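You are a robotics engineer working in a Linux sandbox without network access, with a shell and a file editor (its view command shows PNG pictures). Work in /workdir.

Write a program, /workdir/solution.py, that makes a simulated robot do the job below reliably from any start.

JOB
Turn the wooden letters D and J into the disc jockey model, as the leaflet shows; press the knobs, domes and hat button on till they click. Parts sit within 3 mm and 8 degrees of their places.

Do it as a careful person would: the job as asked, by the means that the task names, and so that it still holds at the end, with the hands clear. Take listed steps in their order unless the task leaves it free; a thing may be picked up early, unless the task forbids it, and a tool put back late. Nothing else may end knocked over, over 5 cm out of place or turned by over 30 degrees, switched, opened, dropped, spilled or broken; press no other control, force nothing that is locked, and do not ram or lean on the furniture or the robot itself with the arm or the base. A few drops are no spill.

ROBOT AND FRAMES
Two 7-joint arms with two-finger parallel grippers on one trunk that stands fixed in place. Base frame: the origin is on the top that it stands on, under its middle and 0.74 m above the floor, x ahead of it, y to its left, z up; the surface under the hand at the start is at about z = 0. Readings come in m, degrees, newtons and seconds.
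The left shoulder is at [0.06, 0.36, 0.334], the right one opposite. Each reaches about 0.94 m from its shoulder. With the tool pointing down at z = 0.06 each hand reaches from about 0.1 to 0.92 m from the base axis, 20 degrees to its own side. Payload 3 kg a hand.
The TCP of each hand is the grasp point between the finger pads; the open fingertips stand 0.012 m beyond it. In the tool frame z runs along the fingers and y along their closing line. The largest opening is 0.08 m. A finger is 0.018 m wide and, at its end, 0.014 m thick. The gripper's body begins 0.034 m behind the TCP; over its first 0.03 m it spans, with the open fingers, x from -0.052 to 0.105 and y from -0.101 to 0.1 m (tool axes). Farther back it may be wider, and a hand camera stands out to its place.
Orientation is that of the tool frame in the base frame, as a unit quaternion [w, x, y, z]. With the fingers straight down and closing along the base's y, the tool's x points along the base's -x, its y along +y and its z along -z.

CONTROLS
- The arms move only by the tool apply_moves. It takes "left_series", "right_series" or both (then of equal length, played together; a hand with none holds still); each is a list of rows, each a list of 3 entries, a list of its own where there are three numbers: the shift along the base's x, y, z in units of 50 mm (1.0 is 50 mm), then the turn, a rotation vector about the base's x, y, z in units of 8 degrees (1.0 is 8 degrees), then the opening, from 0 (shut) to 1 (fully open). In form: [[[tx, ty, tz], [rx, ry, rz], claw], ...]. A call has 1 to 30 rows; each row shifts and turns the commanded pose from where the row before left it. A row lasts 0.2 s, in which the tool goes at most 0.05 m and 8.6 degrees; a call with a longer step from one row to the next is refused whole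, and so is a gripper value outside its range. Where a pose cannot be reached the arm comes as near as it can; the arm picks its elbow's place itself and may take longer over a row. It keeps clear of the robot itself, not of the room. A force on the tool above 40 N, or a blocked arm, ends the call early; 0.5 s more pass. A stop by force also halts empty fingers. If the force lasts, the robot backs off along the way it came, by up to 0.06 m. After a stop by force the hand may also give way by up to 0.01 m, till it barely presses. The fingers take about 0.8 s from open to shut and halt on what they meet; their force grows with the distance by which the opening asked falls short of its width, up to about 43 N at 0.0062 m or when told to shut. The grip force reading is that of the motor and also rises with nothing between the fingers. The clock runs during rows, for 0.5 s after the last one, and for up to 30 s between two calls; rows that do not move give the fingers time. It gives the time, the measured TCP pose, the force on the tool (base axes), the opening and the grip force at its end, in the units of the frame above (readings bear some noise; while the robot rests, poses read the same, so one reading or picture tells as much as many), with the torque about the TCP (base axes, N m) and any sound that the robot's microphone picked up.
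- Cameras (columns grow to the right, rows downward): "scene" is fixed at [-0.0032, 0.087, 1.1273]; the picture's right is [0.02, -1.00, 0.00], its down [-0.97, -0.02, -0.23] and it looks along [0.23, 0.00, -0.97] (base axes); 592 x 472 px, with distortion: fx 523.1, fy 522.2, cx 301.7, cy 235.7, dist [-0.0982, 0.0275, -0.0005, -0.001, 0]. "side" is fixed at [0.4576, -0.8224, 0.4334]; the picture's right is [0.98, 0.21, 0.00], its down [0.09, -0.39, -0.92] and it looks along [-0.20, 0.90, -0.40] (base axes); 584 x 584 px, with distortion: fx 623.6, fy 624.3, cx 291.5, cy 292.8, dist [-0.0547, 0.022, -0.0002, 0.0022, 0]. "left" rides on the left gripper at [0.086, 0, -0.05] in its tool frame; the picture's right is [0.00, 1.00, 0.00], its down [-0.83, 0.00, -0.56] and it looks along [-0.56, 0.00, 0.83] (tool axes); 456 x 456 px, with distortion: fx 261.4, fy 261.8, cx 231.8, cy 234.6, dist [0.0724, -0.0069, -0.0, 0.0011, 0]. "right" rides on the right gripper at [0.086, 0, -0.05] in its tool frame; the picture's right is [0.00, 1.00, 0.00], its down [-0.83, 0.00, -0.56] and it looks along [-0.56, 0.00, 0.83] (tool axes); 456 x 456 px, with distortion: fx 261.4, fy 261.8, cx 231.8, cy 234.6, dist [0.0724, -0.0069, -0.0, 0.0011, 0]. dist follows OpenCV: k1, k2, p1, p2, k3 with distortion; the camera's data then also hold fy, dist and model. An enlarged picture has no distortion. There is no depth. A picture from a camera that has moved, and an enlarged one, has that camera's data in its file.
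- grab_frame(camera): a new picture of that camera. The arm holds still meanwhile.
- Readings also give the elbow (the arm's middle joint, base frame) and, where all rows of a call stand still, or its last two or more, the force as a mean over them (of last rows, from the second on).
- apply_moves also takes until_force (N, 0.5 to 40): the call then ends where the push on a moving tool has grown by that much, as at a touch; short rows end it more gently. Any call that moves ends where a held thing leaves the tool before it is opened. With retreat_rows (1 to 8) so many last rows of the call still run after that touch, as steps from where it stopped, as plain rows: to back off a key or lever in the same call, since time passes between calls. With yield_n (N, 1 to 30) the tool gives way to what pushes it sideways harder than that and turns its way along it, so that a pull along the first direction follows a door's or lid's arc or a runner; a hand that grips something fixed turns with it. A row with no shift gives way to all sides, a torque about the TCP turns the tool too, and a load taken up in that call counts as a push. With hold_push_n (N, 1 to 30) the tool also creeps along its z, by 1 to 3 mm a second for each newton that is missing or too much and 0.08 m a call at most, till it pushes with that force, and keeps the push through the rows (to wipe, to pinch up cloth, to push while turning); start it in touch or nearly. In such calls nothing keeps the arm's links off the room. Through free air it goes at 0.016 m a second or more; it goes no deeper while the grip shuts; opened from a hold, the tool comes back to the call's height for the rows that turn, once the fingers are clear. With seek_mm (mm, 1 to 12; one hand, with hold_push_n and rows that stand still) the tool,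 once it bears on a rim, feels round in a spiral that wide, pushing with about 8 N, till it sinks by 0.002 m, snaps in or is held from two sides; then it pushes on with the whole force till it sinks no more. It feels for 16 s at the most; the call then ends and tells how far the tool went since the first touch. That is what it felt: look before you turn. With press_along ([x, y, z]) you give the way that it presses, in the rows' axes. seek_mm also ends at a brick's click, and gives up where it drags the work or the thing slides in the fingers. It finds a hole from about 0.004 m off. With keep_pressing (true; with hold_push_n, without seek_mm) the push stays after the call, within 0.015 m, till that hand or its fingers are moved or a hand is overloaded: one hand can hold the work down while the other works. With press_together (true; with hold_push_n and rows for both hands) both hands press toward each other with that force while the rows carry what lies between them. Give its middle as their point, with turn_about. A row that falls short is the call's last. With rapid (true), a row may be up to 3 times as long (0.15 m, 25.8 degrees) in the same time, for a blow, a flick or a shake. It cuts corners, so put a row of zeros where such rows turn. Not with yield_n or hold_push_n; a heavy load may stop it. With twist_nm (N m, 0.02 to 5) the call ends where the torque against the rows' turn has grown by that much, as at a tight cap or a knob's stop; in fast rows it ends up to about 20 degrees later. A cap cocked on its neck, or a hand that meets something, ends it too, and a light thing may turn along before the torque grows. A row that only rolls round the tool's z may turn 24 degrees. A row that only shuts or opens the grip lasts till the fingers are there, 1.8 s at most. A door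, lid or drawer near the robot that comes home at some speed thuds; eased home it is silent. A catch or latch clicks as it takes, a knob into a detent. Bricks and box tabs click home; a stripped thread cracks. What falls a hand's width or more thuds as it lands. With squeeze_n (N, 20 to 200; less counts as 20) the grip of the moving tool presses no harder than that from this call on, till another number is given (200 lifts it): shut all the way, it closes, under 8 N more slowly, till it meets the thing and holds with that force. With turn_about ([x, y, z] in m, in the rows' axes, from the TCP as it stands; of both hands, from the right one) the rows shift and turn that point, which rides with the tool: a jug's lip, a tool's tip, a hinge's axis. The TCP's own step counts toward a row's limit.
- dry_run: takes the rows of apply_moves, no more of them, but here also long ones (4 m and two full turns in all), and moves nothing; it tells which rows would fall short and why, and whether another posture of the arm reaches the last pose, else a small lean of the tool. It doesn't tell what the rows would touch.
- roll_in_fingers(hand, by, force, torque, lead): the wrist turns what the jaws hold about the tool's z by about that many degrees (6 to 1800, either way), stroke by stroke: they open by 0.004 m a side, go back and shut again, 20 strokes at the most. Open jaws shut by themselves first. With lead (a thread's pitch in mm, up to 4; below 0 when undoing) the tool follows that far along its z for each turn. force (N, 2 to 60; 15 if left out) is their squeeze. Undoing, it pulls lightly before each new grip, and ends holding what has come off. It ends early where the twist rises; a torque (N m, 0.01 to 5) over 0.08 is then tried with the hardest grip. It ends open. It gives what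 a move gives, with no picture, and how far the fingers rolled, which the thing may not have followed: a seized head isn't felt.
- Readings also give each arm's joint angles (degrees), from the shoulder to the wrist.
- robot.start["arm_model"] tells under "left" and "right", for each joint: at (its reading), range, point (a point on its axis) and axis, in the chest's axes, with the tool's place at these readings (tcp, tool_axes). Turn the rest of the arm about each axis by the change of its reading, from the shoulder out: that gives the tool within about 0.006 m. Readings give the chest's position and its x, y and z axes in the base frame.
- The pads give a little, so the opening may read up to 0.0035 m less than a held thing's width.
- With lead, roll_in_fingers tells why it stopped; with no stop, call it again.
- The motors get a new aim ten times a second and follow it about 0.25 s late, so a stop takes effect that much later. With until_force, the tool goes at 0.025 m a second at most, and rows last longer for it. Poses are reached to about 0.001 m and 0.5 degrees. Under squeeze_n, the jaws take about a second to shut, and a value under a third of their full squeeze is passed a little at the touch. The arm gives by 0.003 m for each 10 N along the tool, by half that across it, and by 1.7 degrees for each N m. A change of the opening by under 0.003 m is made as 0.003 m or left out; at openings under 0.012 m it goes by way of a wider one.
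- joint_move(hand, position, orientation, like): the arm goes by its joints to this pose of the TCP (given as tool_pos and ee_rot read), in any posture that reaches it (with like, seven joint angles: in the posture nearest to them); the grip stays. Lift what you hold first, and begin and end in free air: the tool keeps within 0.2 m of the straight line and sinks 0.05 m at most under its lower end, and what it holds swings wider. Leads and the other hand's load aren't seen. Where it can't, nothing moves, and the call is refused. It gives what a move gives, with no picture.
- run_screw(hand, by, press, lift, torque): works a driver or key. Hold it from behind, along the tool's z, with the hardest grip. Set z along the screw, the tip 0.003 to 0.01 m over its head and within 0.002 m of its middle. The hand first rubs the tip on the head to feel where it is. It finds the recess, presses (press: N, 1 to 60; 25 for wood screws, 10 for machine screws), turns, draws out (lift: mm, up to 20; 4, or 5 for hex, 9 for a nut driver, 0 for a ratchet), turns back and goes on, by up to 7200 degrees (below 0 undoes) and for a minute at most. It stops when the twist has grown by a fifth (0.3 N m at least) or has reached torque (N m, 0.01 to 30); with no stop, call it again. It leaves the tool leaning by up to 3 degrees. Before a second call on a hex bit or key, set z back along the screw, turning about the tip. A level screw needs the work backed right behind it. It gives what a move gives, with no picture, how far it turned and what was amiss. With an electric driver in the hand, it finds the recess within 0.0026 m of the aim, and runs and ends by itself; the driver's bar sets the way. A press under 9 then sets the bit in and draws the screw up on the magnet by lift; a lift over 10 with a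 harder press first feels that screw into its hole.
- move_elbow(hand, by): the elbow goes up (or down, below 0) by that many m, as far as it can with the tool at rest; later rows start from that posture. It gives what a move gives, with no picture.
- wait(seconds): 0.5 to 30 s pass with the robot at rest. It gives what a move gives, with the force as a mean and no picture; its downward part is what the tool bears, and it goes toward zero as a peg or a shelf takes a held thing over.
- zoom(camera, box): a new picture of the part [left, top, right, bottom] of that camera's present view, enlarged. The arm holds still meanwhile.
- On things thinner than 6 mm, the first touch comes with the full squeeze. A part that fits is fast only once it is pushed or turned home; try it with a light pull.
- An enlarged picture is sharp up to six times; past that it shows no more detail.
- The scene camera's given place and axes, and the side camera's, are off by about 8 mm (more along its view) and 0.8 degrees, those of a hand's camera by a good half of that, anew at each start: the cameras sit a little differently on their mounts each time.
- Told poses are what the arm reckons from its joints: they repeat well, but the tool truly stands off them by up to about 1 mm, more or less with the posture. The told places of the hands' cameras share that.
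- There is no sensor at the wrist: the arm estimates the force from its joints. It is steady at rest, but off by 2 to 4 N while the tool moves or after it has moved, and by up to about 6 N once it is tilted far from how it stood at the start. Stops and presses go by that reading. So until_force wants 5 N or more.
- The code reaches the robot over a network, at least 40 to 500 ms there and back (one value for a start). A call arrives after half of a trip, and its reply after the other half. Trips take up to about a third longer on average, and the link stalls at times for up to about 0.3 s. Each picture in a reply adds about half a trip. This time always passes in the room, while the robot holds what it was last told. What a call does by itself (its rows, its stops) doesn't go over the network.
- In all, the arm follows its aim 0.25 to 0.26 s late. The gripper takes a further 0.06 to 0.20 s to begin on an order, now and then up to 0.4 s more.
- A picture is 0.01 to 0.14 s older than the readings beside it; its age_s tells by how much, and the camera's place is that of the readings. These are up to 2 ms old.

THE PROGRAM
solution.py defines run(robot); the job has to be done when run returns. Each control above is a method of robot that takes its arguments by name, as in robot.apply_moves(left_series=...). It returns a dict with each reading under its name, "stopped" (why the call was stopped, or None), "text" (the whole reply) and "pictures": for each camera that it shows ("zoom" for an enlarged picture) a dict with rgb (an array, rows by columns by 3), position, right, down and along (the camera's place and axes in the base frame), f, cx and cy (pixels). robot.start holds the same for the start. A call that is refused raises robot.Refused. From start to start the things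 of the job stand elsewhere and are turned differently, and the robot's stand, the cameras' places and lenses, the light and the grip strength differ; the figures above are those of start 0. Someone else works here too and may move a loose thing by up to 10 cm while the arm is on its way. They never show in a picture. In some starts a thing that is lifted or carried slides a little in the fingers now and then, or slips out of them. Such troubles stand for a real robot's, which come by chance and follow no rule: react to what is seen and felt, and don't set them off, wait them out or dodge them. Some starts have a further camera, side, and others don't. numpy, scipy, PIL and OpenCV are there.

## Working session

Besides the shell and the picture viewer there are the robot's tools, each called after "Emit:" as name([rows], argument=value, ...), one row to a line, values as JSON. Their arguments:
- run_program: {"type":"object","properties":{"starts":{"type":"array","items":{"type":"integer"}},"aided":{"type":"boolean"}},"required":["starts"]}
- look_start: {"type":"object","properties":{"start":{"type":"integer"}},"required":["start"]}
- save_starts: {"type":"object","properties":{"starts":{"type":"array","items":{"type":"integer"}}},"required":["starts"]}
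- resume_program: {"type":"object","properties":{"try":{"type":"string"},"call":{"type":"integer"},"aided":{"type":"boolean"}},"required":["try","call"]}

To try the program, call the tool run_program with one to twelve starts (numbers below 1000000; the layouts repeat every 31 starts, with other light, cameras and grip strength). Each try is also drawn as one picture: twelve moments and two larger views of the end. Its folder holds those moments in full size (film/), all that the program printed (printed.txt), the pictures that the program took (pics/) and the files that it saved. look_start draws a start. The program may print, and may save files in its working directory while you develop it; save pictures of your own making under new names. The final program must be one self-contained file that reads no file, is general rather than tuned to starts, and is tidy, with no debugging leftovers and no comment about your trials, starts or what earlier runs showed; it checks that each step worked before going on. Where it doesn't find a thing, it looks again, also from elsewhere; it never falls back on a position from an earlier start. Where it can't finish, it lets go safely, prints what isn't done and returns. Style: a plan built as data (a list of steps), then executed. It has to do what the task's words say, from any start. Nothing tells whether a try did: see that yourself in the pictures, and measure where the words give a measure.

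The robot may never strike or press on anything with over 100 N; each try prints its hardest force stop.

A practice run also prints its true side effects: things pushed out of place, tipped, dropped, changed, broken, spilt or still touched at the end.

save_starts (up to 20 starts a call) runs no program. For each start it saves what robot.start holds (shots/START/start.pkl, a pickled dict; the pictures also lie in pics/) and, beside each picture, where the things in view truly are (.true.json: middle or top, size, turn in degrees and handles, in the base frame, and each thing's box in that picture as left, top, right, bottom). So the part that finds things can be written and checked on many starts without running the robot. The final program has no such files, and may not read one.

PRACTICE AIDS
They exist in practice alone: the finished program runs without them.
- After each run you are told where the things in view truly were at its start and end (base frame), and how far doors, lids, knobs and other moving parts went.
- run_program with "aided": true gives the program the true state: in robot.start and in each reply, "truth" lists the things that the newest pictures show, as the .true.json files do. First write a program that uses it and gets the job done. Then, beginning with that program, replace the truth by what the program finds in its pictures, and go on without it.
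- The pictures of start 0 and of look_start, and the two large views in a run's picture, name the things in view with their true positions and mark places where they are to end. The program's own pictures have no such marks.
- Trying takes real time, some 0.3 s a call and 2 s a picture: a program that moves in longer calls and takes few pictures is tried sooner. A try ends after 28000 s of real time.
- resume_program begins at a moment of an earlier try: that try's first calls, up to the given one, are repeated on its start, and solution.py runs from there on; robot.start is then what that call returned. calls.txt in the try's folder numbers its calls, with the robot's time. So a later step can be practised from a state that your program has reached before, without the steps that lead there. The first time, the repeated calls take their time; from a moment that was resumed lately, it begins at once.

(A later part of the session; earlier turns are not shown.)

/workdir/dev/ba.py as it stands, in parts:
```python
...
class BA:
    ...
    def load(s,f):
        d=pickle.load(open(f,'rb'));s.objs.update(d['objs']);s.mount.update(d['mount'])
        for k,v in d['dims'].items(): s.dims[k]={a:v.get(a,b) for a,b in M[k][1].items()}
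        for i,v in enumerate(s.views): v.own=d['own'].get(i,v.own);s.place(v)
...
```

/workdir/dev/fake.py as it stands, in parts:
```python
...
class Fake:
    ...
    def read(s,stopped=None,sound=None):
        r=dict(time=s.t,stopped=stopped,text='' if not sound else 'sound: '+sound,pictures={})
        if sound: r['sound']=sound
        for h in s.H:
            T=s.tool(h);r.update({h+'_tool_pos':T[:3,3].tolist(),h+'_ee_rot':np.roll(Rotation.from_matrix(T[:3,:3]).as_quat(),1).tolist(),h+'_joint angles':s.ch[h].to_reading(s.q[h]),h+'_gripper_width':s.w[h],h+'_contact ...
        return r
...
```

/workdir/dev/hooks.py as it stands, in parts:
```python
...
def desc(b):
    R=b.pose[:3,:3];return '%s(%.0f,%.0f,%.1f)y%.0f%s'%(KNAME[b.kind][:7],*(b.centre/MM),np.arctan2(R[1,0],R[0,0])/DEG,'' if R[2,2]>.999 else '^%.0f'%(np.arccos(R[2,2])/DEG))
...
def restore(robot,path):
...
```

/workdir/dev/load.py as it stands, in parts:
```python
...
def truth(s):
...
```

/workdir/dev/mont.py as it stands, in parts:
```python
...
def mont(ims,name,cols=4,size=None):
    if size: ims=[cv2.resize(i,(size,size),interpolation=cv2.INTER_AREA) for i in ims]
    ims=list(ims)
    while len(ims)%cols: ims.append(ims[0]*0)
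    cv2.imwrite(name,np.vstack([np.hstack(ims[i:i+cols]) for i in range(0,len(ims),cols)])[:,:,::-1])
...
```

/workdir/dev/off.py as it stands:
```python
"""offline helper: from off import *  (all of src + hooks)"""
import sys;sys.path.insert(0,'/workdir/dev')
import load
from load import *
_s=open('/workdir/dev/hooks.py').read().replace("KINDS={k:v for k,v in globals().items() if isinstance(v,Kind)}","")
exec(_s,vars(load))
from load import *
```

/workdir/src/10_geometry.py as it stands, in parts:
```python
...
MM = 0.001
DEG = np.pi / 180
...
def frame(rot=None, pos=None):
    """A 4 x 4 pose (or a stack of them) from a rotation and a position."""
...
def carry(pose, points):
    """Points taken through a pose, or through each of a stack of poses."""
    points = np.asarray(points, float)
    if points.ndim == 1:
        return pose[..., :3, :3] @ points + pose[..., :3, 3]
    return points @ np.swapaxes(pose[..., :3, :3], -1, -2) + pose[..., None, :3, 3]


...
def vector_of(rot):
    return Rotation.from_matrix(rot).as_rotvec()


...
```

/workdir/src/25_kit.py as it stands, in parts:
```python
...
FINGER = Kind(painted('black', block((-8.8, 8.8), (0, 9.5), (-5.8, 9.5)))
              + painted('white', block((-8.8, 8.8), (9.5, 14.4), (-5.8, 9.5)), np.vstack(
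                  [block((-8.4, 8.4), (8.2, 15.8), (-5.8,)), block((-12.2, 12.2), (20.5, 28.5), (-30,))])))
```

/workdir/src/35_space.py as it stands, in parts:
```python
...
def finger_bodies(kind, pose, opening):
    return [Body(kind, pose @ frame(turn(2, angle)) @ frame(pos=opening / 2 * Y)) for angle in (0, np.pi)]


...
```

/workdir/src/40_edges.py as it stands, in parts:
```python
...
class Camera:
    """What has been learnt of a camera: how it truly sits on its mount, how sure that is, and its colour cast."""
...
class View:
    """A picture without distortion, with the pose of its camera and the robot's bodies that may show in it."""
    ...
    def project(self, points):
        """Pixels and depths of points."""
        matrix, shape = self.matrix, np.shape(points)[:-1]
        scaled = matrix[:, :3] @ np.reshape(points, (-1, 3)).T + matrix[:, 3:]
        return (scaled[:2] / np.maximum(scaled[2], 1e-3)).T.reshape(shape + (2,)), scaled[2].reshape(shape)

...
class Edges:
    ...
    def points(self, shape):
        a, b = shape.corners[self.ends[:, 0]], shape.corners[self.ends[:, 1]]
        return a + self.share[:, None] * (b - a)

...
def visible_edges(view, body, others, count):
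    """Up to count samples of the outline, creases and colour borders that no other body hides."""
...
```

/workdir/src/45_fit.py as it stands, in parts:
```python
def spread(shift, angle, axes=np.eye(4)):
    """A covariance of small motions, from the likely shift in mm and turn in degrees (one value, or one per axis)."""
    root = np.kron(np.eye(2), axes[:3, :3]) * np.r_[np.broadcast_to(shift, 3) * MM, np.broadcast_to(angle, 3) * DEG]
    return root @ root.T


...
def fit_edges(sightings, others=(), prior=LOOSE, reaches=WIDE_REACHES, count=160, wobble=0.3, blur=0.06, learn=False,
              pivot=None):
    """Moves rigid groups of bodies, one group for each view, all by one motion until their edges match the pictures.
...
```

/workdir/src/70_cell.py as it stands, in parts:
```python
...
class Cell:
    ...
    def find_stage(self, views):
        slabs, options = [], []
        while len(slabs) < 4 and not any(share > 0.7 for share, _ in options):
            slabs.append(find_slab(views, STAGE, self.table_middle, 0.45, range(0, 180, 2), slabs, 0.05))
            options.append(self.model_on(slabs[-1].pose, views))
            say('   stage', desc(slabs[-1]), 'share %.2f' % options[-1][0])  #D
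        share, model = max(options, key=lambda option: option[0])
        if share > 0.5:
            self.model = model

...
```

```bash
cd /workdir; sed -i 's/not any(share > 0.7 for share, _ in options)/not any(share > 0.6 for share, _ in options)/' src/70_cell.py; cat runs/029_start12/log.txt | cut -c1-160 | head -50; cat > tmp/q3.py <<'E'
import sys;sys.path.insert(0,'/workdir/tmp')
from p1 import *
for f in sorted(glob.glob('/workdir/runs/0[23]*/cp_stock.pkl')):
    d=pickle.load(open(f,'rb'));o=''
    for h in d['hands']:
        C=h['cam']['correction'];o+=' | %s %s sd %s g%s'%((C[:3,3]/MM).round(1),(vector_of(C[:3,:3])/DEG).round(2),(np.sqrt(np.diag(h['cam']['covariance']))[:3]/MM).round(2),h['cam']['gain'].round(2))
    print(f.split('/')[3],o)
E
python tmp/q3.py
```

```text
[  41|  86|   7|61]    stage STAGE(287,72,14.1)y-88 share 0.75
[  41|  93|  11|61]    examine HAT(247,-164,30.5)y131 views 5 share 0.93 colour 0.83 rival 0.41
[  41|  96|  13|61]    examine HEAD(288,-287,36.2)y168 views 5 share 0.86 colour 0.85 rival 0.62
[  41|  97|  13|61]    examine KNOB(371,448,13.7)y-113^3 views 4 share 0.87 colour 0.94 rival 0.88
[  63| 115|  15|67]    examine KNOB(371,447,17.3)y175 views 6 share 0.80 colour 0.84 rival 0.89
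[  63| 116|  15|67]    examine KNOB(356,512,6.6)y63^4 views 4 share 0.87 colour 0.96 rival 0.90
[  73| 130|  16|71]    examine KNOB(355,511,10.8)y68 views 6 share 0.82 colour 0.81 rival 0.75
[  73| 133|  17|71]    examine DESK(253,403,14.4)y-90 views 4 share 0.82 colour 0.97 rival 0.83
[  81| 150|  21|75]    examine DESK(254,403,17.8)y90 views 6 share 0.75 colour 0.89 rival 0.97
[  93| 165|  24|79]    examine DESK(254,403,18.0)y-90 views 8 share 0.73 colour 0.89 rival 0.92
[ 106| 196|  30|83]    examine DESK(254,403,11.1)y90^179 views 10 share 0.73 colour 0.86 rival 0.92
[ 106| 197|  30|83]    examine RECORD(476,514,3.4)y-5^5 views 3 share 0.89 colour 0.70 rival 0.69
[ 106| 203|  34|83]    examine RECORD(173,434,15.2)y1^4 views 10 share 0.77 colour 0.72 rival 0.78
[ 106| 204|  35|83]    examine SHIRT(198,-273,29.2)y-1 views 6 share 0.90 colour 0.76 rival 0.34
[ 106| 207|  38|83]    examine REACHIN(359,-427,27.3)y84^78 views 4 share 0.65 colour 0.57 rival 0.97
[ 129| 236|  43|88]    examine REACHIN(360,-417,38.3)y-178^77 views 6 share 0.53 colour 0.56 rival 0.79
[ 129| 238|  44|88]    examine RAISED_(519,-207,9.3)y-172^90 views 2 share 0.93 colour 0.97 rival 0.66
[ 141| 254|  47|93]    examine RAISED_(520,-207,8.8)y-172^90 views 4 share 0.93 colour 0.96 rival 0.30
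[ 141| 255|  48|93]    examine REACHIN(214,-330,11.1)y71^14 views 5 share 0.87 colour 0.93 rival 0.50
[ 141| 256|  49|93]    examine HEADPHO(390,-280,36.7)y-38^39 views 6 share 0.85 colour 0.85 rival 0.04
[ 141| 258|  51|93]    examine TROUSER(90,-75,28.0)y-34 views 6 share 0.89 colour 0.81 rival 0.48
[ 141| 259|  52|93]    examine MIXER(124,542,11.9)y-175 views 6 share 0.92 colour 0.73 rival 0.86
[ 165| 283|  54|103]    examine MIXER(126,541,13.9)y5 views 8 share 0.90 colour 0.69 rival 0.81
[ 165| 284|  55|103]    examine DOME(313,231,17.3)y120^23 views 6 share 0.86 colour 0.84 rival 0.70
[ 165| 285|  56|103]    examine DOME(322,332,22.9)y93 views 10 share 0.80 colour 0.80 rival 0.61
[ 165| 287|  58|103]    examine LEG(320,391,41.2)y-24 views 11 share 0.86 colour 0.72 rival 0.62
[ 165| 289|  60|103]    examine LEG(405,360,39.4)y-22 views 5 share 0.91 colour 0.78 rival 0.72
[ 165| 290|  61|103]    examine BUTTON(160,-16,5.4)y-104^8 views 5 share 0.83 colour 0.68 rival 0.90
[ 182| 304|  62|108]    refused joint_move it found no way there; nothing moved
[ 188| 316|  66|110]    examine BUTTON(162,-14,9.3)y5 views 7 share 0.77 colour 0.65 rival 0.54
[ 188| 320|  67|110]    examine SPEAKER(147,178,33.9)y-93 views 4 share 0.95 colour 0.93 rival 0.93
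[ 202| 336|  70|114]    examine SPEAKER(147,179,35.9)y-93 views 6 share 0.86 colour 0.83 rival 0.87
[ 202| 337|  72|114]    examine SPEAKER(517,431,34.8)y66 views 4 share 0.90 colour 0.90 rival 0.98
[ 219| 356|  75|119]    examine SPEAKER(516,432,37.1)y-114 views 6 share 0.84 colour 0.77 rival 0.99
[ 228| 369|  80|123]    examine SPEAKER(516,433,38.1)y-114 views 8 share 0.70 colour 0.77 rival 0.91
[ 245| 390|  87|129]    examine SPEAKER(517,432,38.0)y66 views 10 share 0.80 colour 0.80 rival 0.73
027_start10  | [-0.4 -2.5  5.8] [-0.06 -0.21 -0.28] sd [0.13 0.14 0.15] g[1. 1. 1.] | [-1.6  2.5  3.1] [0.42 0.03 0.15] sd [0.14 0.15 0.17] g[1.03 1.   0.97]
028_start15  | [ 2.9 -1.9 -0.4] [ 0.03  0.2  -0.09] sd [0.13 0.14 0.15] g[0.95 0.99 1.07] | [ 1.2 -2.5  4.6] [0.05 0.01 0.08] sd [0.15 0.15 0.17] g[0.93 0.99 1.1 ]
028_start16  | [ 1.9 -2.9 -1.4] [ 0.1  -0.32  0.37] sd [0.13 0.14 0.16] g[1.   0.99 1.01] | [ 0.5 -3.5 -4.6] [-0.23  0.06  0.47] sd [0.16 0.16 0.19] g[0.95 1.   1.05]
028_start17  | [ 1.1 -4.   2.9] [ 0.03 -0.39 -0.07] sd [0.13 0.14 0.14] g[0.94 0.99 1.09] | [0.3 0.7 1.1] [-0.13 -0.17  0.01] sd [0.15 0.16 0.18] g[0.92 0.99 1.1 ]
028_start18  | [-1. -0. -3.] [-0.27 -0.32 -0.26] sd [0.13 0.14 0.16] g[0.99 1.   1.02] | [ 0.7  1.6 -6.1] [0.11 0.17 0.07] sd [0.17 0.18 0.2 ] g[0.96 1.01 1.03]
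028_start19  | [ 1.9 -2.3 -0.1] [-0.11 -0.27  0.06] sd [0.14 0.14 0.16] g[0.97 1.01 1.02] | [3.  3.9 0.9] [ 0.34  0.25 -0.15] sd [0.15 0.16 0.18] g[0.97 1.   1.03]
028_start20  | [ 4.5  4.6 -0.9] [0.05 0.2  0.3 ] sd [0.14 0.14 0.16] g[0.97 1.02 1.01] | [-2.4  1.2  9. ] [-0.18  0.1   0.08] sd [0.14 0.15 0.16] g[1.   1.02 0.98]
028_start22  | [-1.1 -0.5  1.9] [ 0.1  -0.24  0.29] sd [0.13 0.14 0.15] g[1.02 1.01 0.96] | [-2.3  4.   2.4] [0.22 0.2  0.32] sd [0.14 0.15 0.17] g[1.04 1.01 0.95]
028_start23  | [-4.5 -3.5 -8.8] [-0.16  0.06  0.6 ] sd [0.13 0.14 0.17] g[0.91 1.01 1.1 ] | [-1.7  2.9  7.8] [ 0.09 -0.44 -0.18] sd [0.15 0.16 0.17] g[1.01 1.   1.  ]
029_start1  | [-0.3  4.9  1.4] [-0.42 -0.07 -0.36] sd [0.13 0.13 0.16] g[0.99 1.   1.01] | [1.6 1.3 2.7] [-0.39  0.67 -0.52] sd [0.15 0.16 0.18] g[1.01 1.   0.99]
029_start12  | [  1.1  -1.2 -13.8] [-0.05 -0.28 -0.05] sd [0.13 0.14 0.16] g[0.96 1.01 1.04] | [-3.  -0.4  1.1] [-0.11 -0.14  0.02] sd [0.15 0.16 0.17] g[0.95 1.01 1.04]
029_start24  | [ 1.1 -3.   1.3] [-0.34 -0.01 -0.09] sd [0.14 0.14 0.15] g[1.03 1.   0.97] | [  2.6  -5.9 -11.6] [0.36 0.02 0.06] sd [0.15 0.16 0.2 ] g[1.08 1.   0.93]
029_start25  | [ 0.1 -1.6 -5.5] [-0.1   0.5  -0.39] sd [0.58 0.63 0.39] g[1.03 1.   0.97] | [-3.2 -0.6 -3.8] [ 0.09 -0.    0.08] sd [0.56 0.63 0.38] g[1.   1.01 0.99]
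029_start26  | [-2.6 -4.  -7.8] [ 0.    0.09 -0.34] sd [0.13 0.14 0.16] g[1.04 1.02 0.94] | [ 0.2  1.  -5.9] [ 0.38  0.16 -0.42] sd [0.15 0.15 0.19] g[1.04 1.02 0.94]
029_start28  | [ 1.5  3.4 -4.4] [-0.07  0.13 -0.17] sd [0.13 0.14 0.18] g[1.03 0.99 0.98] | [ 3.4 -1.3 -6.7] [-0.21  0.16 -0.06] sd [0.15 0.16 0.19] g[1.01 1.01 0.99]
029_start29  | [1.8 2.4 4. ] [-0.35  0.07  0.33] sd [0.13 0.13 0.15] g[0.96 1.01 1.04] | [-1.7 -0.5 -1.2] [ 0.19 -0.21 -0.02] sd [0.16 0.16 0.18] g[0.98 1.01 1.01]
029_start30  | [-3.2 -0.  -6.6] [-0.29 -0.22  0.26] sd [0.13 0.13 0.16] g[1.02 1.   0.98] | [-0.5  1.1  4.3] [ 0.01 -0.73  0.27] sd [0.15 0.16 0.17] g[1.05 1.   0.95]
029_start5  | [1.3 1.  7.3] [ 0.01  0.15 -0.17] sd [0.13 0.14 0.15] g[1.05 1.   0.95] | [-3.1  2.6  4.4] [ 0.13 -0.28  0.05] sd [0.14 0.15 0.17] g[1.01 1.01 0.98]
030_start31  | [5.4 1.  5.8] [-0.36  0.22  0.13] sd [0.13 0.14 0.15] g[1.02 0.99 0.99] | [-1.3 -5.2  1.9] [ 0.33  0.23 -0.23] sd [0.16 0.17 0.17] g[1.18 0.98 0.89]
030_start32  | [-4.6 -0.9  7.9] [-0.17  0.03 -0.06] sd [0.13 0.14 0.15] g[0.99 1.01 1.  ] | [-2.7 -1.6 -0. ] [-0.37 -0.15 -0.01] sd [0.19 0.19 0.19] g[1.01 1.   0.99]
030_start37  | [ -3.4  -0.  -10.3] [-0.18 -0.14  0.02] sd [0.14 0.15 0.18] g[1.01 1.   0.99] | [ 2.5  0.7 -1.1] [-0.27  0.27  0.09] sd [0.14 0.15 0.18] g[1.1  1.   0.92]
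030_start38  | [-2.2 -1.5  0.4] [ 0.32 -0.25 -0.31] sd [0.13 0.14 0.15] g[0.96 1.01 1.04] | [-2.8 -1.5 -2.2] [ 0.03 -0.09  0.  ] sd [0.15 0.17 0.18] g[0.95 1.01 1.04]
030_start39  | [ 4.1 -2.8 -0.4] [-0.18 -0.16 -0.47] sd [0.13 0.15 0.16] g[1.02 1.01 0.97] | [5.6 3.6 3.1] [ 0.13  0.36 -0.6 ] sd [0.14 0.15 0.18] g[0.95 1.01 1.05]
030_start42  | [ 0.2 -0.4 -8.7] [ 0.36  0.07 -0.59] sd [0.15 0.15 0.18] g[0.99 0.99 1.02] | [ 1.6  4.2 -5.4] [ 0.51  0.31 -0.37] sd [0.14 0.15 0.19] g[0.97 0.99 1.04]
030_start47  | [ 1.5  1.8 -2.5] [-0.41 -0.27  0.16] sd [0.13 0.13 0.16] g[1. 1. 1.] | [-2.  -1.4 -1.4] [-0.07 -0.37 -0.42] sd [0.16 0.16 0.18] g[0.98 1.01 1.01]
030_start57  | [-2.6  0.   7.4] [-0.46  0.26 -0.01] sd [0.13 0.14 0.15] g[1.01 1.   0.98] | [5.  1.1 5. ] [-0.25 -0.12  0.25] sd [0.14 0.14 0.17] g[0.99 1.01 1.01]
```

```bash
cd /workdir; cat src/40_edges.py src/45_fit.py; cat runs/029_start12/pics/006_zoom.json
```

```text
# ----------------------------------------------------------------------------
# Pictures, and fitting shapes to their edges
# ----------------------------------------------------------------------------

class Camera:
    """What has been learnt of a camera: how it truly sits on its mount, how sure that is, and its colour cast."""

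    def __init__(self):
        self.correction = np.eye(4)
        self.covariance = np.diag([6 * MM] * 3 + [0.6 * DEG] * 3) ** 2
        self.gain = np.ones(3, np.float32)


class View:
    """A picture without distortion, with the pose of its camera and the robot's bodies that may show in it."""

    def __init__(self, picture, camera, riders=(), balls=np.zeros((0, 4))):
        self.raw, self.camera, self.riders, self.balls = picture['rgb'], camera, list(riders), balls
        self.size = np.array(self.raw.shape[1::-1])
        self.focal = np.array([picture['f'], picture.get('fy', picture['f'])])
        self.middle = np.array([picture['cx'], picture['cy']])
        u, _, vt = np.linalg.svd(np.transpose([picture['right'], picture['down'], picture['along']]))
        self.told = frame(u @ vt, picture['position'])

    @property
    def pose(self):
        return self.told @ self.camera.correction

    @property
    def tool(self):
        return self.told @ inverse(CAMERA_MOUNT)

    @property
    def rgb(self):
        return self.raw * self.camera.gain

    @property
    def eye(self):
        return self.pose[:3, 3]

    @cached_property
    def labels(self):
        return paint_labels(cv2.GaussianBlur(self.rgb, (0, 0), 0.8), 0.14 * self.focal[0] / self.eye[2])

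    @property
    def matrix(self):
        """The 3 x 4 matrix that takes points to pixels times their depth."""
        pose = self.pose
        optics = np.array([[self.focal[0], 0, self.middle[0]], [0, self.focal[1], self.middle[1]], [0, 0, 1]])
        return optics @ pose[:3, :3].T @ np.c_[np.eye(3), -pose[:3, 3]]

    def project(self, points):
        """Pixels and depths of points."""
        matrix, shape = self.matrix, np.shape(points)[:-1]
        scaled = matrix[:, :3] @ np.reshape(points, (-1, 3)).T + matrix[:, 3:]
        return (scaled[:2] / np.maximum(scaled[2], 1e-3)).T.reshape(shape + (2,)), scaled[2].reshape(shape)

    def rays(self, pixels):
        """Rays through pixels, scaled to a depth of one."""
        back = np.linalg.inv(self.matrix[:, :3])
        return pixels @ back[:, :2].T + back[:, 2]

    def holds(self, pixels, border=0):
        x, y = pixels[..., 0], pixels[..., 1]
        return (np.minimum(x, y) >= border) & (x <= self.size[0] - 1 - border) & (y <= self.size[1] - 1 - border)

    @lru_cache(maxsize=32)
    def blurred(self, blur):
        return cv2.GaussianBlur(self.raw.astype(np.uint16) * 64, (0, 0), blur)

    def sample(self, pixels, blur=0.6):
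        flat = np.asarray(pixels, np.float32).reshape(len(pixels), -1, 2)
        levels = cv2.remap(self.blurred(blur), flat, None, cv2.INTER_LINEAR, borderMode=cv2.BORDER_REPLICATE)
        return levels.reshape(pixels.shape[:-1] + (3,)) * (self.camera.gain / 64)


def trace_body(body, eye, rays):
    """Depths at which rays from an eye meet a body, with the normals and colours there (-1 on a miss)."""
    shape, rot = body.shape, body.pose[:3, :3]
    to_centre = body.centre - eye
    near = np.nonzero((to_centre @ to_centre - shape.radius ** 2) * dot(rays, rays) < (rays @ to_centre) ** 2)[0]
    depth, normal, colour = np.full(len(rays), np.inf), np.zeros((len(rays), 3)), np.full(len(rays), -1)
    if len(near):
        depth[near], plane = shape.trace((eye - body.pose[:3, 3]) @ rot, rays[near] @ rot)
        normal[near] = shape.planes[plane, :3]
        colour[near] = np.where(np.isfinite(depth[near]), shape.colours[shape.plane_piece[plane]], -1)
    return depth, normal, colour


def in_the_way(bodies, eye, rays):
    """Those bodies that a bundle of rays comes near."""
    if not len(rays) or not bodies:
        return []
    middle = unit(rays.mean(0))
    width = np.arccos(min(1, (unit(rays) @ middle).min()))
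    centres, radii = np.array([body.centre for body in bodies]) - eye, np.array([body.shape.radius for body in bodies])
    near = (angle_between(centres, middle) < width + np.arcsin(np.minimum(1, radii / norm(centres)))) | (radii > norm(centres))
    return list(itertools.compress(bodies, near))


def nearest_depth(bodies, eye, rays):
    depths = [trace_body(body, eye, rays)[0] for body in in_the_way(bodies, eye, rays)]
    return np.min([np.full(len(rays), np.inf)] + depths, 0)


@dataclass
class Edges:
    """Samples of the edges that a shape shows in one view."""
    ends: np.ndarray      # the two corners that each lies between
    share: np.ndarray     # how far from the first to the second
    across: np.ndarray    # unit normal in the picture
    sides: np.ndarray     # colours behind and ahead along that normal, -1 for the background
    length: np.ndarray    # the pixels of edge that each stands for

    def points(self, shape):
        a, b = shape.corners[self.ends[:, 0]], shape.corners[self.ends[:, 1]]
        return a + self.share[:, None] * (b - a)

    @property
    def weight(self):
        """Borders of a colour count fully; creases, and wood against the wooden table, show less surely."""
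        faint = (self.sides < 0) | (self.sides == WOOD)
        return np.where((self.sides[:, 0] == self.sides[:, 1]) | faint.all(1), 0.45, 1.0)

    def only(self, keep):
        return Edges(*(column[keep] for column in vars(self).values()))


def visible_edges(view, body, others, count):
    """Up to count samples of the outline, creases and colour borders that no other body hides."""
    shape, pose = body.shape, body.pose
    eye = carry(inverse(pose), view.eye)
    facing = np.einsum('ekj,ej->ek', shape.edge_normals, eye - shape.corners[shape.edge_ends[:, 0]]) > 0
    ends = shape.edge_ends[(facing[:, 0] != facing[:, 1]) | (shape.sharp & facing[:, 0])]
    pixels = view.project(carry(pose, shape.corners))[0]
    run = pixels[ends[:, 1]] - pixels[ends[:, 0]]
    length = np.minimum(norm(run), 400)
    total = np.cumsum(length) + 1e-9
    spacing = max(total[-1] / count, 2.5)
    marks = (np.arange(count) + 0.5) * spacing
    marks = marks[marks < total[-1]]
    which = np.searchsorted(total, marks)
    edges = Edges(ends[which], 1 - (total[which] - marks) / length[which], unit(run[which]) @ [[0, 1], [-1, 0]],
                  np.zeros((len(which), 2), int), np.full(len(which), spacing))
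    pixels, depth = view.project(carry(pose, edges.points(shape)))
    inside = view.holds(pixels, 4) & (depth > 0.02)
    edges, pixels, depth = edges.only(inside), pixels[inside], depth[inside]
    beside = np.concatenate([pixels + side * 0.8 * edges.across for side in (-1, 1, 0)])
    met, normal, colour = (a.reshape(3, len(pixels), *a.shape[1:])
                           for a in trace_body(body, view.eye, view.rays(beside)))
    met = np.minimum(met, 9)
    stands_out = ((colour[0] != colour[1]) | (dot(normal[0], normal[1]) < np.cos(CREASE))
                  | (np.abs(met[0] - met[1]) > 6 * MM))
    edges.sides = colour[:2].T
    seen = stands_out & (met[2] > depth - 0.4 * MM) & (np.maximum(colour[0], colour[1]) >= 0)
    edges, pixels, depth = edges.only(seen), pixels[seen], depth[seen]
    beside = np.concatenate([pixels + side * 4 * edges.across for side in (-1, 1)])
    hidden = nearest_depth(list(others) + view.riders, view.eye, view.rays(beside)).reshape(2, -1).min(0)
    return edges.only(hidden > depth - 3 * MM)


def match_edges(view, edges, pixels, reach):
    """For each sample, how far along its normal the picture shows the edge, and how clearly (0 to 1)."""
    step = max(1, int(round(reach / 9)))
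    half = int(np.ceil(reach / step)) + 3
    offsets = np.arange(-half, half + 1) * step
    line = pixels[:, None] + offsets[:, None] * edges.across[:, None]
    along = (edges.across @ [[0, -1], [1, 0]])[:, None] * (step + 0.5)
    rgb = sum(view.sample(line + k * along, 0.6 * step) for k in (-1, 0, 1)) / 3
    logs = np.log(rgb + 14)
    change = logs[:, 2:] - logs[:, :-2]
    brightness = change @ np.float32([1, 1, 1]) / 3
    contrast = np.hypot(brightness, 1.5 * norm(change - brightness[..., None]))
    behind, ahead = edges.sides[:, :1], edges.sides[:, 1:]
    hsv = shades(rgb)
    like_behind, like_ahead = (likeness(hsv, np.where(a < 0, b, a), 2.0) for a, b in ((behind, ahead), (ahead, behind)))
    like_behind, like_ahead = like_behind[:, :-4], like_ahead[:, 4:]
    fits = ((0.12 + np.where(behind < 0, 1 - 0.7 * like_behind, like_behind))
            * (0.12 + np.where(ahead < 0, 1 - 0.7 * like_ahead, like_ahead)))
    strength = contrast[:, 1:-1]
    peak = (strength >= contrast[:, :-2]) & (strength >= contrast[:, 2:])
    clarity = peak * strength ** 2 / (strength ** 2 + 0.07 ** 2) * np.minimum(1, 1.5 * np.sqrt(fits))
    best = np.argmax(clarity * np.sqrt(fits * strength) * np.exp(-(offsets[2:-2] / reach) ** 2), 1)
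    rows = np.arange(len(pixels))
    window = rgb[rows[:, None], best[:, None] + np.arange(5)]
    level = np.einsum('nkc,nc->nk', window, window[:, 3] - window[:, 1])
    before, middle, after = (level[:, 2:] - level[:, :-2]).T
    nudge = np.clip((after - before) / np.maximum(2 * (2 * middle - before - after), 1e-6), -0.8, 0.8)
    return offsets[best + 2] + nudge * step, clarity[rows, best]


def motion_jacobian(view, points, across, pivot):
    """Pixels along the normals for each small shift and turn of points about a pivot."""
    local = (points - view.eye) @ view.pose[:3, :3]
    scaled = across * view.focal / local[..., 2:]
    by_shift = np.concatenate([scaled, -dot(scaled, local[..., :2])[..., None] / local[..., 2:]], -1)
    by_shift = by_shift @ view.pose[:3, :3].T
    return np.concatenate([by_shift, np.cross(points - pivot, by_shift)], -1)


def nudged(pose, motion, pivot):
    """A pose after a shift and a turn about a pivot."""
    rot = rot_of(motion[..., 3:])
    return frame(rot, pivot + motion[..., :3] - (rot @ pivot[..., None])[..., 0]) @ pose


def level(motion, pivot):
    """A motion without its tilt about a pivot."""
    return nudged(np.eye(4), np.r_[carry(motion, pivot) - pivot, 0, 0, vector_of(motion[:3, :3])[2]], pivot)


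def spread(shift, angle, axes=np.eye(4)):
    """A covariance of small motions, from the likely shift in mm and turn in degrees (one value, or one per axis)."""
    root = np.kron(np.eye(2), axes[:3, :3]) * np.r_[np.broadcast_to(shift, 3) * MM, np.broadcast_to(angle, 3) * DEG]
    return root @ root.T


LOOSE = spread(15, 20)
FINE_REACHES = (1.5, 0.8, 0.4)
WIDE_REACHES = (5, 3) + FINE_REACHES


@dataclass
class Fit:
    motion: np.ndarray      # takes the bodies from where they were thought to be to where they show
    covariance: np.ndarray
    support: np.ndarray     # per view, the millimetres of edge that were found and that were sought
    lesson: tuple           # the camera's correction and its covariance after this fit

    @property
    def share(self):
        return self.support[:, 0].sum() / max(self.support[:, 1].sum(), 1e-6)

    @property
    def last_share(self):
        return self.support[-1, 0] / max(self.support[-1, 1], 1e-6)

    def refutes(self, least_share):
        """Whether the last view should show enough of the bodies to tell, and doesn't."""
        return self.support[-1, 1] > 30 and self.last_share < least_share

    @property
    def evidence(self):
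        found, sought = self.support.sum(0)
        return found - 0.8 * (sought - found)


def fit_edges(sightings, others=(), prior=LOOSE, reaches=WIDE_REACHES, count=160, wobble=0.3, blur=0.06, learn=False,
              pivot=None):
    """Moves rigid groups of bodies, one group for each view, all by one motion until their edges match the pictures.

    Each view may be off by a wobble of its own, and each edge by a blur (in mm, like the reaches of the search).
    With learn, the mount of the camera that took all the views is estimated along with it.
    """
    camera = sightings[0][0].camera
    correction = camera.correction
    pivot = sightings[0][1][0].centre if pivot is None else pivot
    size = 12 + 3 * len(sightings)
    stiffness = np.diag(np.full(size, (wobble * MM) ** -2))
    stiffness[:6, :6] = np.linalg.inv(prior)
    stiffness[6:12, 6:12] = np.linalg.inv(camera.covariance)
    state = np.zeros(size)
    for reach in reaches:
        motion = nudged(np.eye(4), state[:6], pivot)
        rows, support = [], np.zeros((len(sightings), 2))
        for index, (view, bodies) in enumerate(sightings):
            own = slice(12 + 3 * index, 15 + 3 * index)
            group = [body.moved(shifted(motion, state[own])) for body in bodies]
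            found = [(body, visible_edges(view, body, [b for b in group if b is not body] + list(others), count))
                     for body in group]
            edges = Edges(*(np.concatenate([getattr(e, name) for _, e in found]) for name in vars(found[0][1])))
            if len(edges.share) < 4:
                continue
            points = np.vstack([carry(body.pose, e.points(body.shape)) for body, e in found])
            pixels, depth = view.project(points)
            scale = view.focal[0] * MM / np.median(depth)
            offsets, clarity = match_edges(view, edges, pixels, max(2.5, reach * scale))
            jacobian = np.zeros((len(points), size))
            jacobian[:, :6] = motion_jacobian(view, points, edges.across, pivot + state[:3])
            jacobian[:, own] = jacobian[:, :3]
            if learn:
                by_eye = -motion_jacobian(view, points, edges.across, view.eye)
                jacobian[:, 6:12] = (by_eye.reshape(-1, 3) @ view.pose[:3, :3]).reshape(-1, 6)
            noise = max(0.7, max(blur, reach / 4) * scale)
            rows.append((jacobian / noise, (offsets + jacobian @ state) / noise,
                         clarity * edges.weight * min(1, 30 / len(points))))
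            close = np.abs(offsets) < max(1.5, 0.3 * scale)
            worth = edges.weight * edges.length / scale
            support[index] = worth @ (close * np.minimum(1, 2 * clarity)), worth.sum()
        information = stiffness
        if rows:
            jacobian, wanted, weight = map(np.concatenate, zip(*rows))
            for width, power in ((3, 1), (2, 1), (1.5, 1), (1.5, 2), (1.5, 2)):
                trust = weight / (1 + ((wanted - jacobian @ state) / width) ** 2) ** power
                information = stiffness + jacobian.T @ (jacobian * trust[:, None])
                state = np.linalg.solve(information, jacobian.T @ (trust * wanted))
        camera.correction = correction @ frame(rot_of(state[9:12]), state[6:9])
    covariance = np.linalg.inv(information)
    lesson, camera.correction = (camera.correction, covariance[6:12, 6:12]), correction
    return Fit(nudged(np.eye(4), state[:6], pivot), covariance[:6, :6], support, lesson)
{"position": [0.338, 0.5229, 0.3236], "right": [-0.0015, 1.0, -0.001], "down": [0.8267, 0.0018, 0.5626], "along": [0.5626, -0.0, -0.8267], "f": 912.0, "cx": 56.0, "cy": -198.2, "age_s": 0.028}
```

```bash
cd /workdir; cat > tmp/cal.py <<'E'
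import sys;sys.path.insert(0,'/workdir/tmp')
from p1 import *
import json
def sightings_of(run,side,cam):
    S=[]
    for n,op in zip(((6,7,9,10),(13,14,16,17))[side=='right'],(0.02,0.02,.08,.08)):
        fs=sorted(glob.glob(f'/workdir/runs/{run}/pics/*_zoom.json'))[4:12]
        f=fs[len(S)+4*(side=='right')];p=json.load(open(f));p['rgb']=cv2.imread(f[:-4]+'png')[...,::-1].copy()
        v=View(p,cam);S.append((v,finger_bodies(FINGER,v.tool,op)))
    return S
if __name__=='__main__':
    run,side=sys.argv[1:3];cam=Camera();S=sightings_of(run,side,cam);fits=[]
    for depth in (0,-9,9,-18,18):
        cam.correction=frame(pos=depth*MM*Z)
        for reaches in ((9,6,4,2.5),(3,1.5,.8,.4,.4)):
            fit=fit_edges(S,prior=spread(.05,.01),reaches=reaches,wobble=.05,blur=.25,learn=True);cam.correction=fit.lesson[0]
        C=cam.correction;print(depth,(C[:3,3]/MM).round(2),(vector_of(C[:3,:3])/DEG).round(2),fit.share);fits.append(fit)
    cam.correction=max(fits,key=lambda f:f.share).lesson[0];ims=[]
    for v,B in S:
        im=v.raw.copy()
        for b in B:
            e=visible_edges(v,b,[o for o in B if o is not b],300)
            for p in v.project(carry(b.pose,e.points(b.shape)))[0]: cv2.circle(im,tuple(np.round(p*8).astype(int)),7,(0,255,255),-1,cv2.LINE_AA,3)
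        ims.append(im)
    mont(ims,'/workdir/tmp/a.png',2)
E
python tmp/cal.py 029_start12 left; cat tmp/pl/*.txt
```

```text
0 [  0.98  -0.46 -11.7 ] [ 0.1  -0.34 -0.19] 0.8433823701152781
-9 [  0.97  -0.45 -11.71] [ 0.1  -0.33 -0.19] 0.8418980499426963
9 [  0.96  -0.48 -11.69] [ 0.09 -0.33 -0.19] 0.8424662254134366
-18 [  0.97  -0.43 -11.73] [ 0.12 -0.33 -0.19] 0.8430101172479737
18 [ 2.1  -5.97  8.53] [ 0.06 -0.33 -0.11] 0.3598130611999045
layout 0 219s
  desk top | (256,403,14.6)y90 l 3.6 w54 45/45 8s
  right record | DRAG (34,499,3.6)y94 l 7.0 w0 45/45 | (-44,520,3.6)y94 l 3.0 w42 45/45 63s
  reaching arm | DRAG (206,-285,11.5)y-89 r 4.8 w0 45/45 | (185,-208,11.5)y-89 l 3.7 w10 15/15 7s
  raised arm | DRAG (486,-144,8.1)y-124^91 r 2.7 w0 15/15 | (517,-260,8.1)y-124^91 l 4.3 w10 0/90 6s
  hat button | (264,-65,7.6)y168^89 l 5.2 w15 15/15 | (480,-320,7.5)y-150^90 r 2.0 w15 45/45 9s
  left speaker | (390,457,41.1)y105 l 4.5 w44 15/15 | (400,0,35.0)y60 r 1.6 w40 0/0 29s
  right speaker | (442,350,38.7)y-103^9 l 4.6 w44 9/0 | (400,0,35.0)y-120 r 1.8 w40 15/15 48s
layout 1 224s
  mixer | (76,191,9.9)y33 r 4.7 w28 15/15 | (380,180,16.5)y120 l 0.9 w48 0/0 68s
  raised arm | DRAG (220,-44,7.5)y-174^90 l 1.5 w0 0/0 | (181,-34,7.5)y-174^90 l 5.8 w13 4/4 | (387,280,8.3)y101^90 l 2.9 w10 45/45 20s
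  J head | (186,-244,28.9)y-67 r 4.7 w20 45/45 73s
```

View /workdir/tmp/a.png

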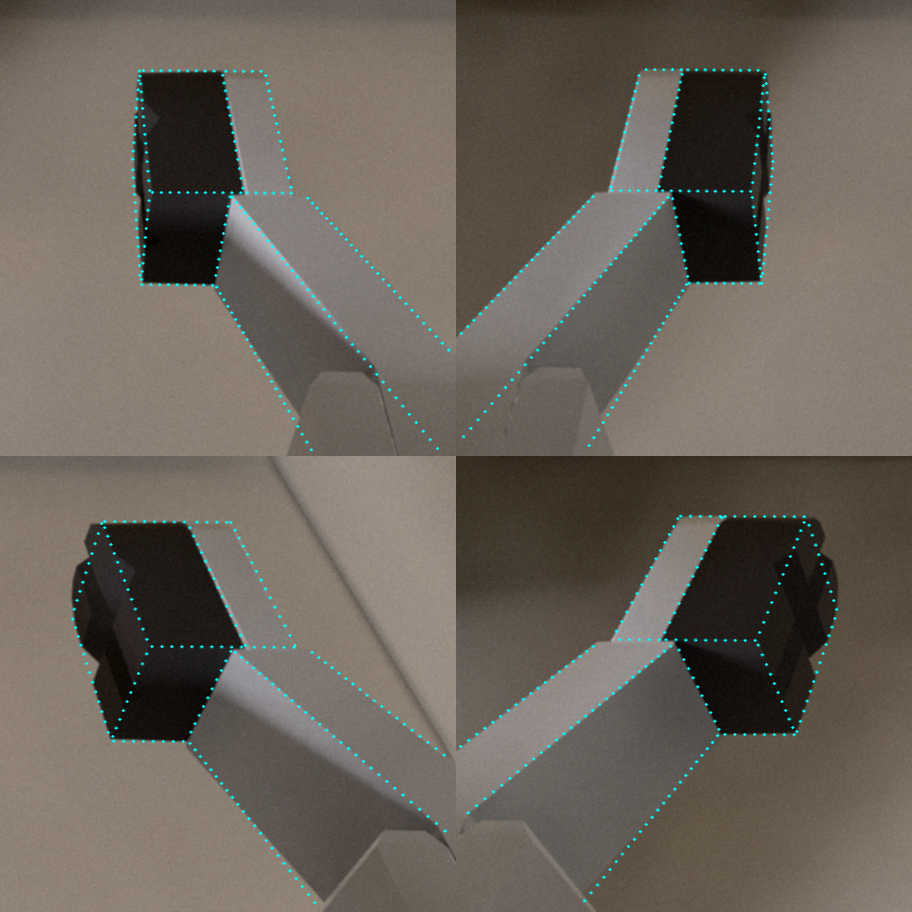

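```bash
cd /workdir; cat > tmp/q4.py <<'E'
import sys;sys.path.insert(0,'/workdir/tmp')
from p1 import *
import json
run='029_start12'
fs=sorted(glob.glob(f'/workdir/runs/{run}/pics/*_zoom.json'))
cp=pickle.load(open(f'/workdir/runs/{run}/cp_stock.pkl','rb'))
print([np.array(h['offsets']).mean(0)/MM for h in cp['hands']],[np.array(h['offsets']).std(0)/MM for h in cp['hands']])
c=restore(None,f'/workdir/runs/{run}/cp_stock.pkl');T=truth(12)
for k,v in T.items(): print(k,[t['centre'] for t in v])
print([desc(b) for b in c.loose])
calls=open(f'/workdir/runs/{run}/calls.txt').read().split('\n')
ims=[]
for f in fs:
    n=int(f.split('/')[-1][:3])
    if n>61:
        p=json.load(open(f));print(n,p['position'],np.round(p['along'],2),p['f'],p['cx'],p['cy'],p['age_s'])
E
python tmp/q4.py
```

```text
[array([ 0.423, -2.283, -5.995]), array([-1.288, -0.081,  0.146])] [array([2.92 , 1.731, 1.186]), array([0.268, 0.223, 0.132])]
model stage [[0.289, 0.072, 0.015]]
toy speaker [[0.518, 0.432, 0.035], [0.15, 0.178, 0.035]]
desk leg [[0.407, 0.36, 0.037], [0.322, 0.39, 0.037]]
toy record [[0.173, 0.433, 0.011], [0.477, 0.514, 0.005]]
desk top [[0.255, 0.402, 0.015]]
mixer block [[0.126, 0.541, 0.011]]
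trouser block [[0.092, -0.075, 0.028]]
shirt block [[0.2, -0.273, 0.03]]
reaching arm [[0.215, -0.33, 0.01]]
raised arm [[0.52, -0.205, 0.008]]
j-shaped head [[0.289, -0.286, 0.037]]
d-shaped hat [[0.249, -0.164, 0.031]]
toy headphones [[0.391, -0.279, 0.037]]
['HAT(247,-164,30.5)y131', 'HEAD(288,-287,36.2)y168', 'KNOB(371,447,17.3)y175', 'KNOB(355,511,10.8)y68', 'DESK(254,403,11.1)y90^179', 'RECORD(476,514,3.4)y-5^5', 'RECORD(173,434,15.2)y1^4', 'SHIRT(198,-273,29.2)y-1', 'RAISED_(520,-207,8.8)y-172^90', 'REACHIN(214,-330,11.1)y71^14', 'HEADPHO(390,-280,36.7)y-38^39', 'TROUSER(90,-75,28.0)y-34', 'MIXER(126,541,13.9)y5', 'DOME(313,231,17.3)y120^23', 'DOME(322,332,22.9)y93', 'LEG(320,391,41.2)y-24', 'LEG(405,360,39.4)y-22', 'BUTTON(162,-14,9.3)y5', 'SPEAKER(147,179,35.9)y-93', 'SPEAKER(517,432,38.0)y66']
62 [0.4985, -0.3804, 0.4198] [-0.25 -0.16 -0.95] 546.1 8.4 13.7 0.045
64 [0.2588, -0.4108, 0.4201] [ 0.13  0.04 -0.99] 547.0 463.8 468.1 0.02
65 [0.2588, -0.4107, 0.4201] [ 0.13  0.04 -0.99] 546.1 463.4 13.7 0.04
66 [0.2589, -0.4107, 0.4201] [ 0.13  0.04 -0.99] 547.4 7.8 468.3 0.027
67 [0.2589, -0.4107, 0.4201] [ 0.13  0.04 -0.99] 546.1 8.4 13.7 0.033
73 [0.501, 0.4816, 0.1448] [-0.79 -0.46 -0.4 ] 1224.3 207.0 705.3 0.03
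75 [0.2429, 0.5758, 0.1838] [ 0.61 -0.51 -0.6 ] 1571.8 193.3 429.1 0.023
78 [0.4537, 0.6042, 0.137] [-0.52 -0.77 -0.38] 1228.3 215.9 734.8 0.013
81 [0.4851, 0.384, 0.1752] [-0.51  0.61 -0.61] 1571.8 216.0 430.8 0.018
83 [0.3847, 0.3696, 0.1704] [-0.66  0.54 -0.52] 458.9 256.7 393.0 0.035
86 [0.1264, 0.5306, 0.2099] [ 0.61 -0.47 -0.64] 660.3 191.3 310.3 0.03
89 [0.2066, 0.2275, 0.2091] [ 0.3   0.71 -0.64] 707.9 274.0 311.2 0.04
91 [0.2881, 0.5326, 0.1698] [-0.11 -0.78 -0.62] 523.0 167.7 335.9 0.028
94 [0.2077, 0.2285, 0.2032] [ 0.29  0.71 -0.64] 733.6 281.8 323.6 0.031
97 [0.3842, 0.4359, 0.1648] [-0.79 -0.46 -0.4 ] 480.8 222.2 411.7 0.028
101 [0.3076, -0.6152, 0.2084] [ 0.3   0.71 -0.64] 884.8 213.4 324.1 0.044
103 [0.4915, -0.4726, 0.169] [-0.79  0.46 -0.4 ] 647.6 204.8 477.9 0.026
106 [0.4938, -0.3566, 0.1459] [ 0.23  0.78 -0.58] 1154.2 212.2 364.1 0.037
109 [0.4934, -0.0844, 0.146] [-0.02 -0.91 -0.41] 1031.4 212.3 658.4 0.027
118 [-0.0468, 0.5882, 0.1849] [ 0.79 -0.14 -0.6 ] 1111.0 196.6 388.4 0.032
121 [0.1621, 0.6721, 0.1454] [-0.16 -0.79 -0.59] 842.4 209.0 341.6 0.019
127 [0.1945, -0.1493, 0.1346] [-0.22  0.78 -0.59] 1423.8 213.3 395.8 0.033
131 [0.0748, -0.0187, 0.1727] [ 0.55 -0.07 -0.84] 1426.4 218.4 430.8 0.025
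133 [0.0483, 0.0782, 0.1654] [ 0.61  0.51 -0.6 ] 672.0 237.5 299.1 0.017
136 [0.274, 0.1372, 0.1669] [-0.9  -0.06 -0.44] 608.2 246.6 505.7 0.03
140 [0.5203, 0.3412, 0.2046] [-0.    0.56 -0.83] 714.3 195.9 318.8 0.041
142 [0.5536, 0.5571, 0.1672] [-0.3  -0.89 -0.34] 586.8 237.5 480.0 0.032
145 [0.3863, 0.4632, 0.1694] [ 0.79 -0.19 -0.58] 715.6 209.0 339.8 0.02
147 [0.468, 0.2543, 0.2113] [-0.02  0.91 -0.42] 684.5 210.1 531.5 0.03
151 [0.601, 0.4305, 0.209] [-0.77 -0.   -0.64] 672.0 213.1 510.7 0.027
154 [0.4828, 0.5611, 0.169] [ 0.27 -0.75 -0.6 ] 757.1 223.2 343.9 0.039
```

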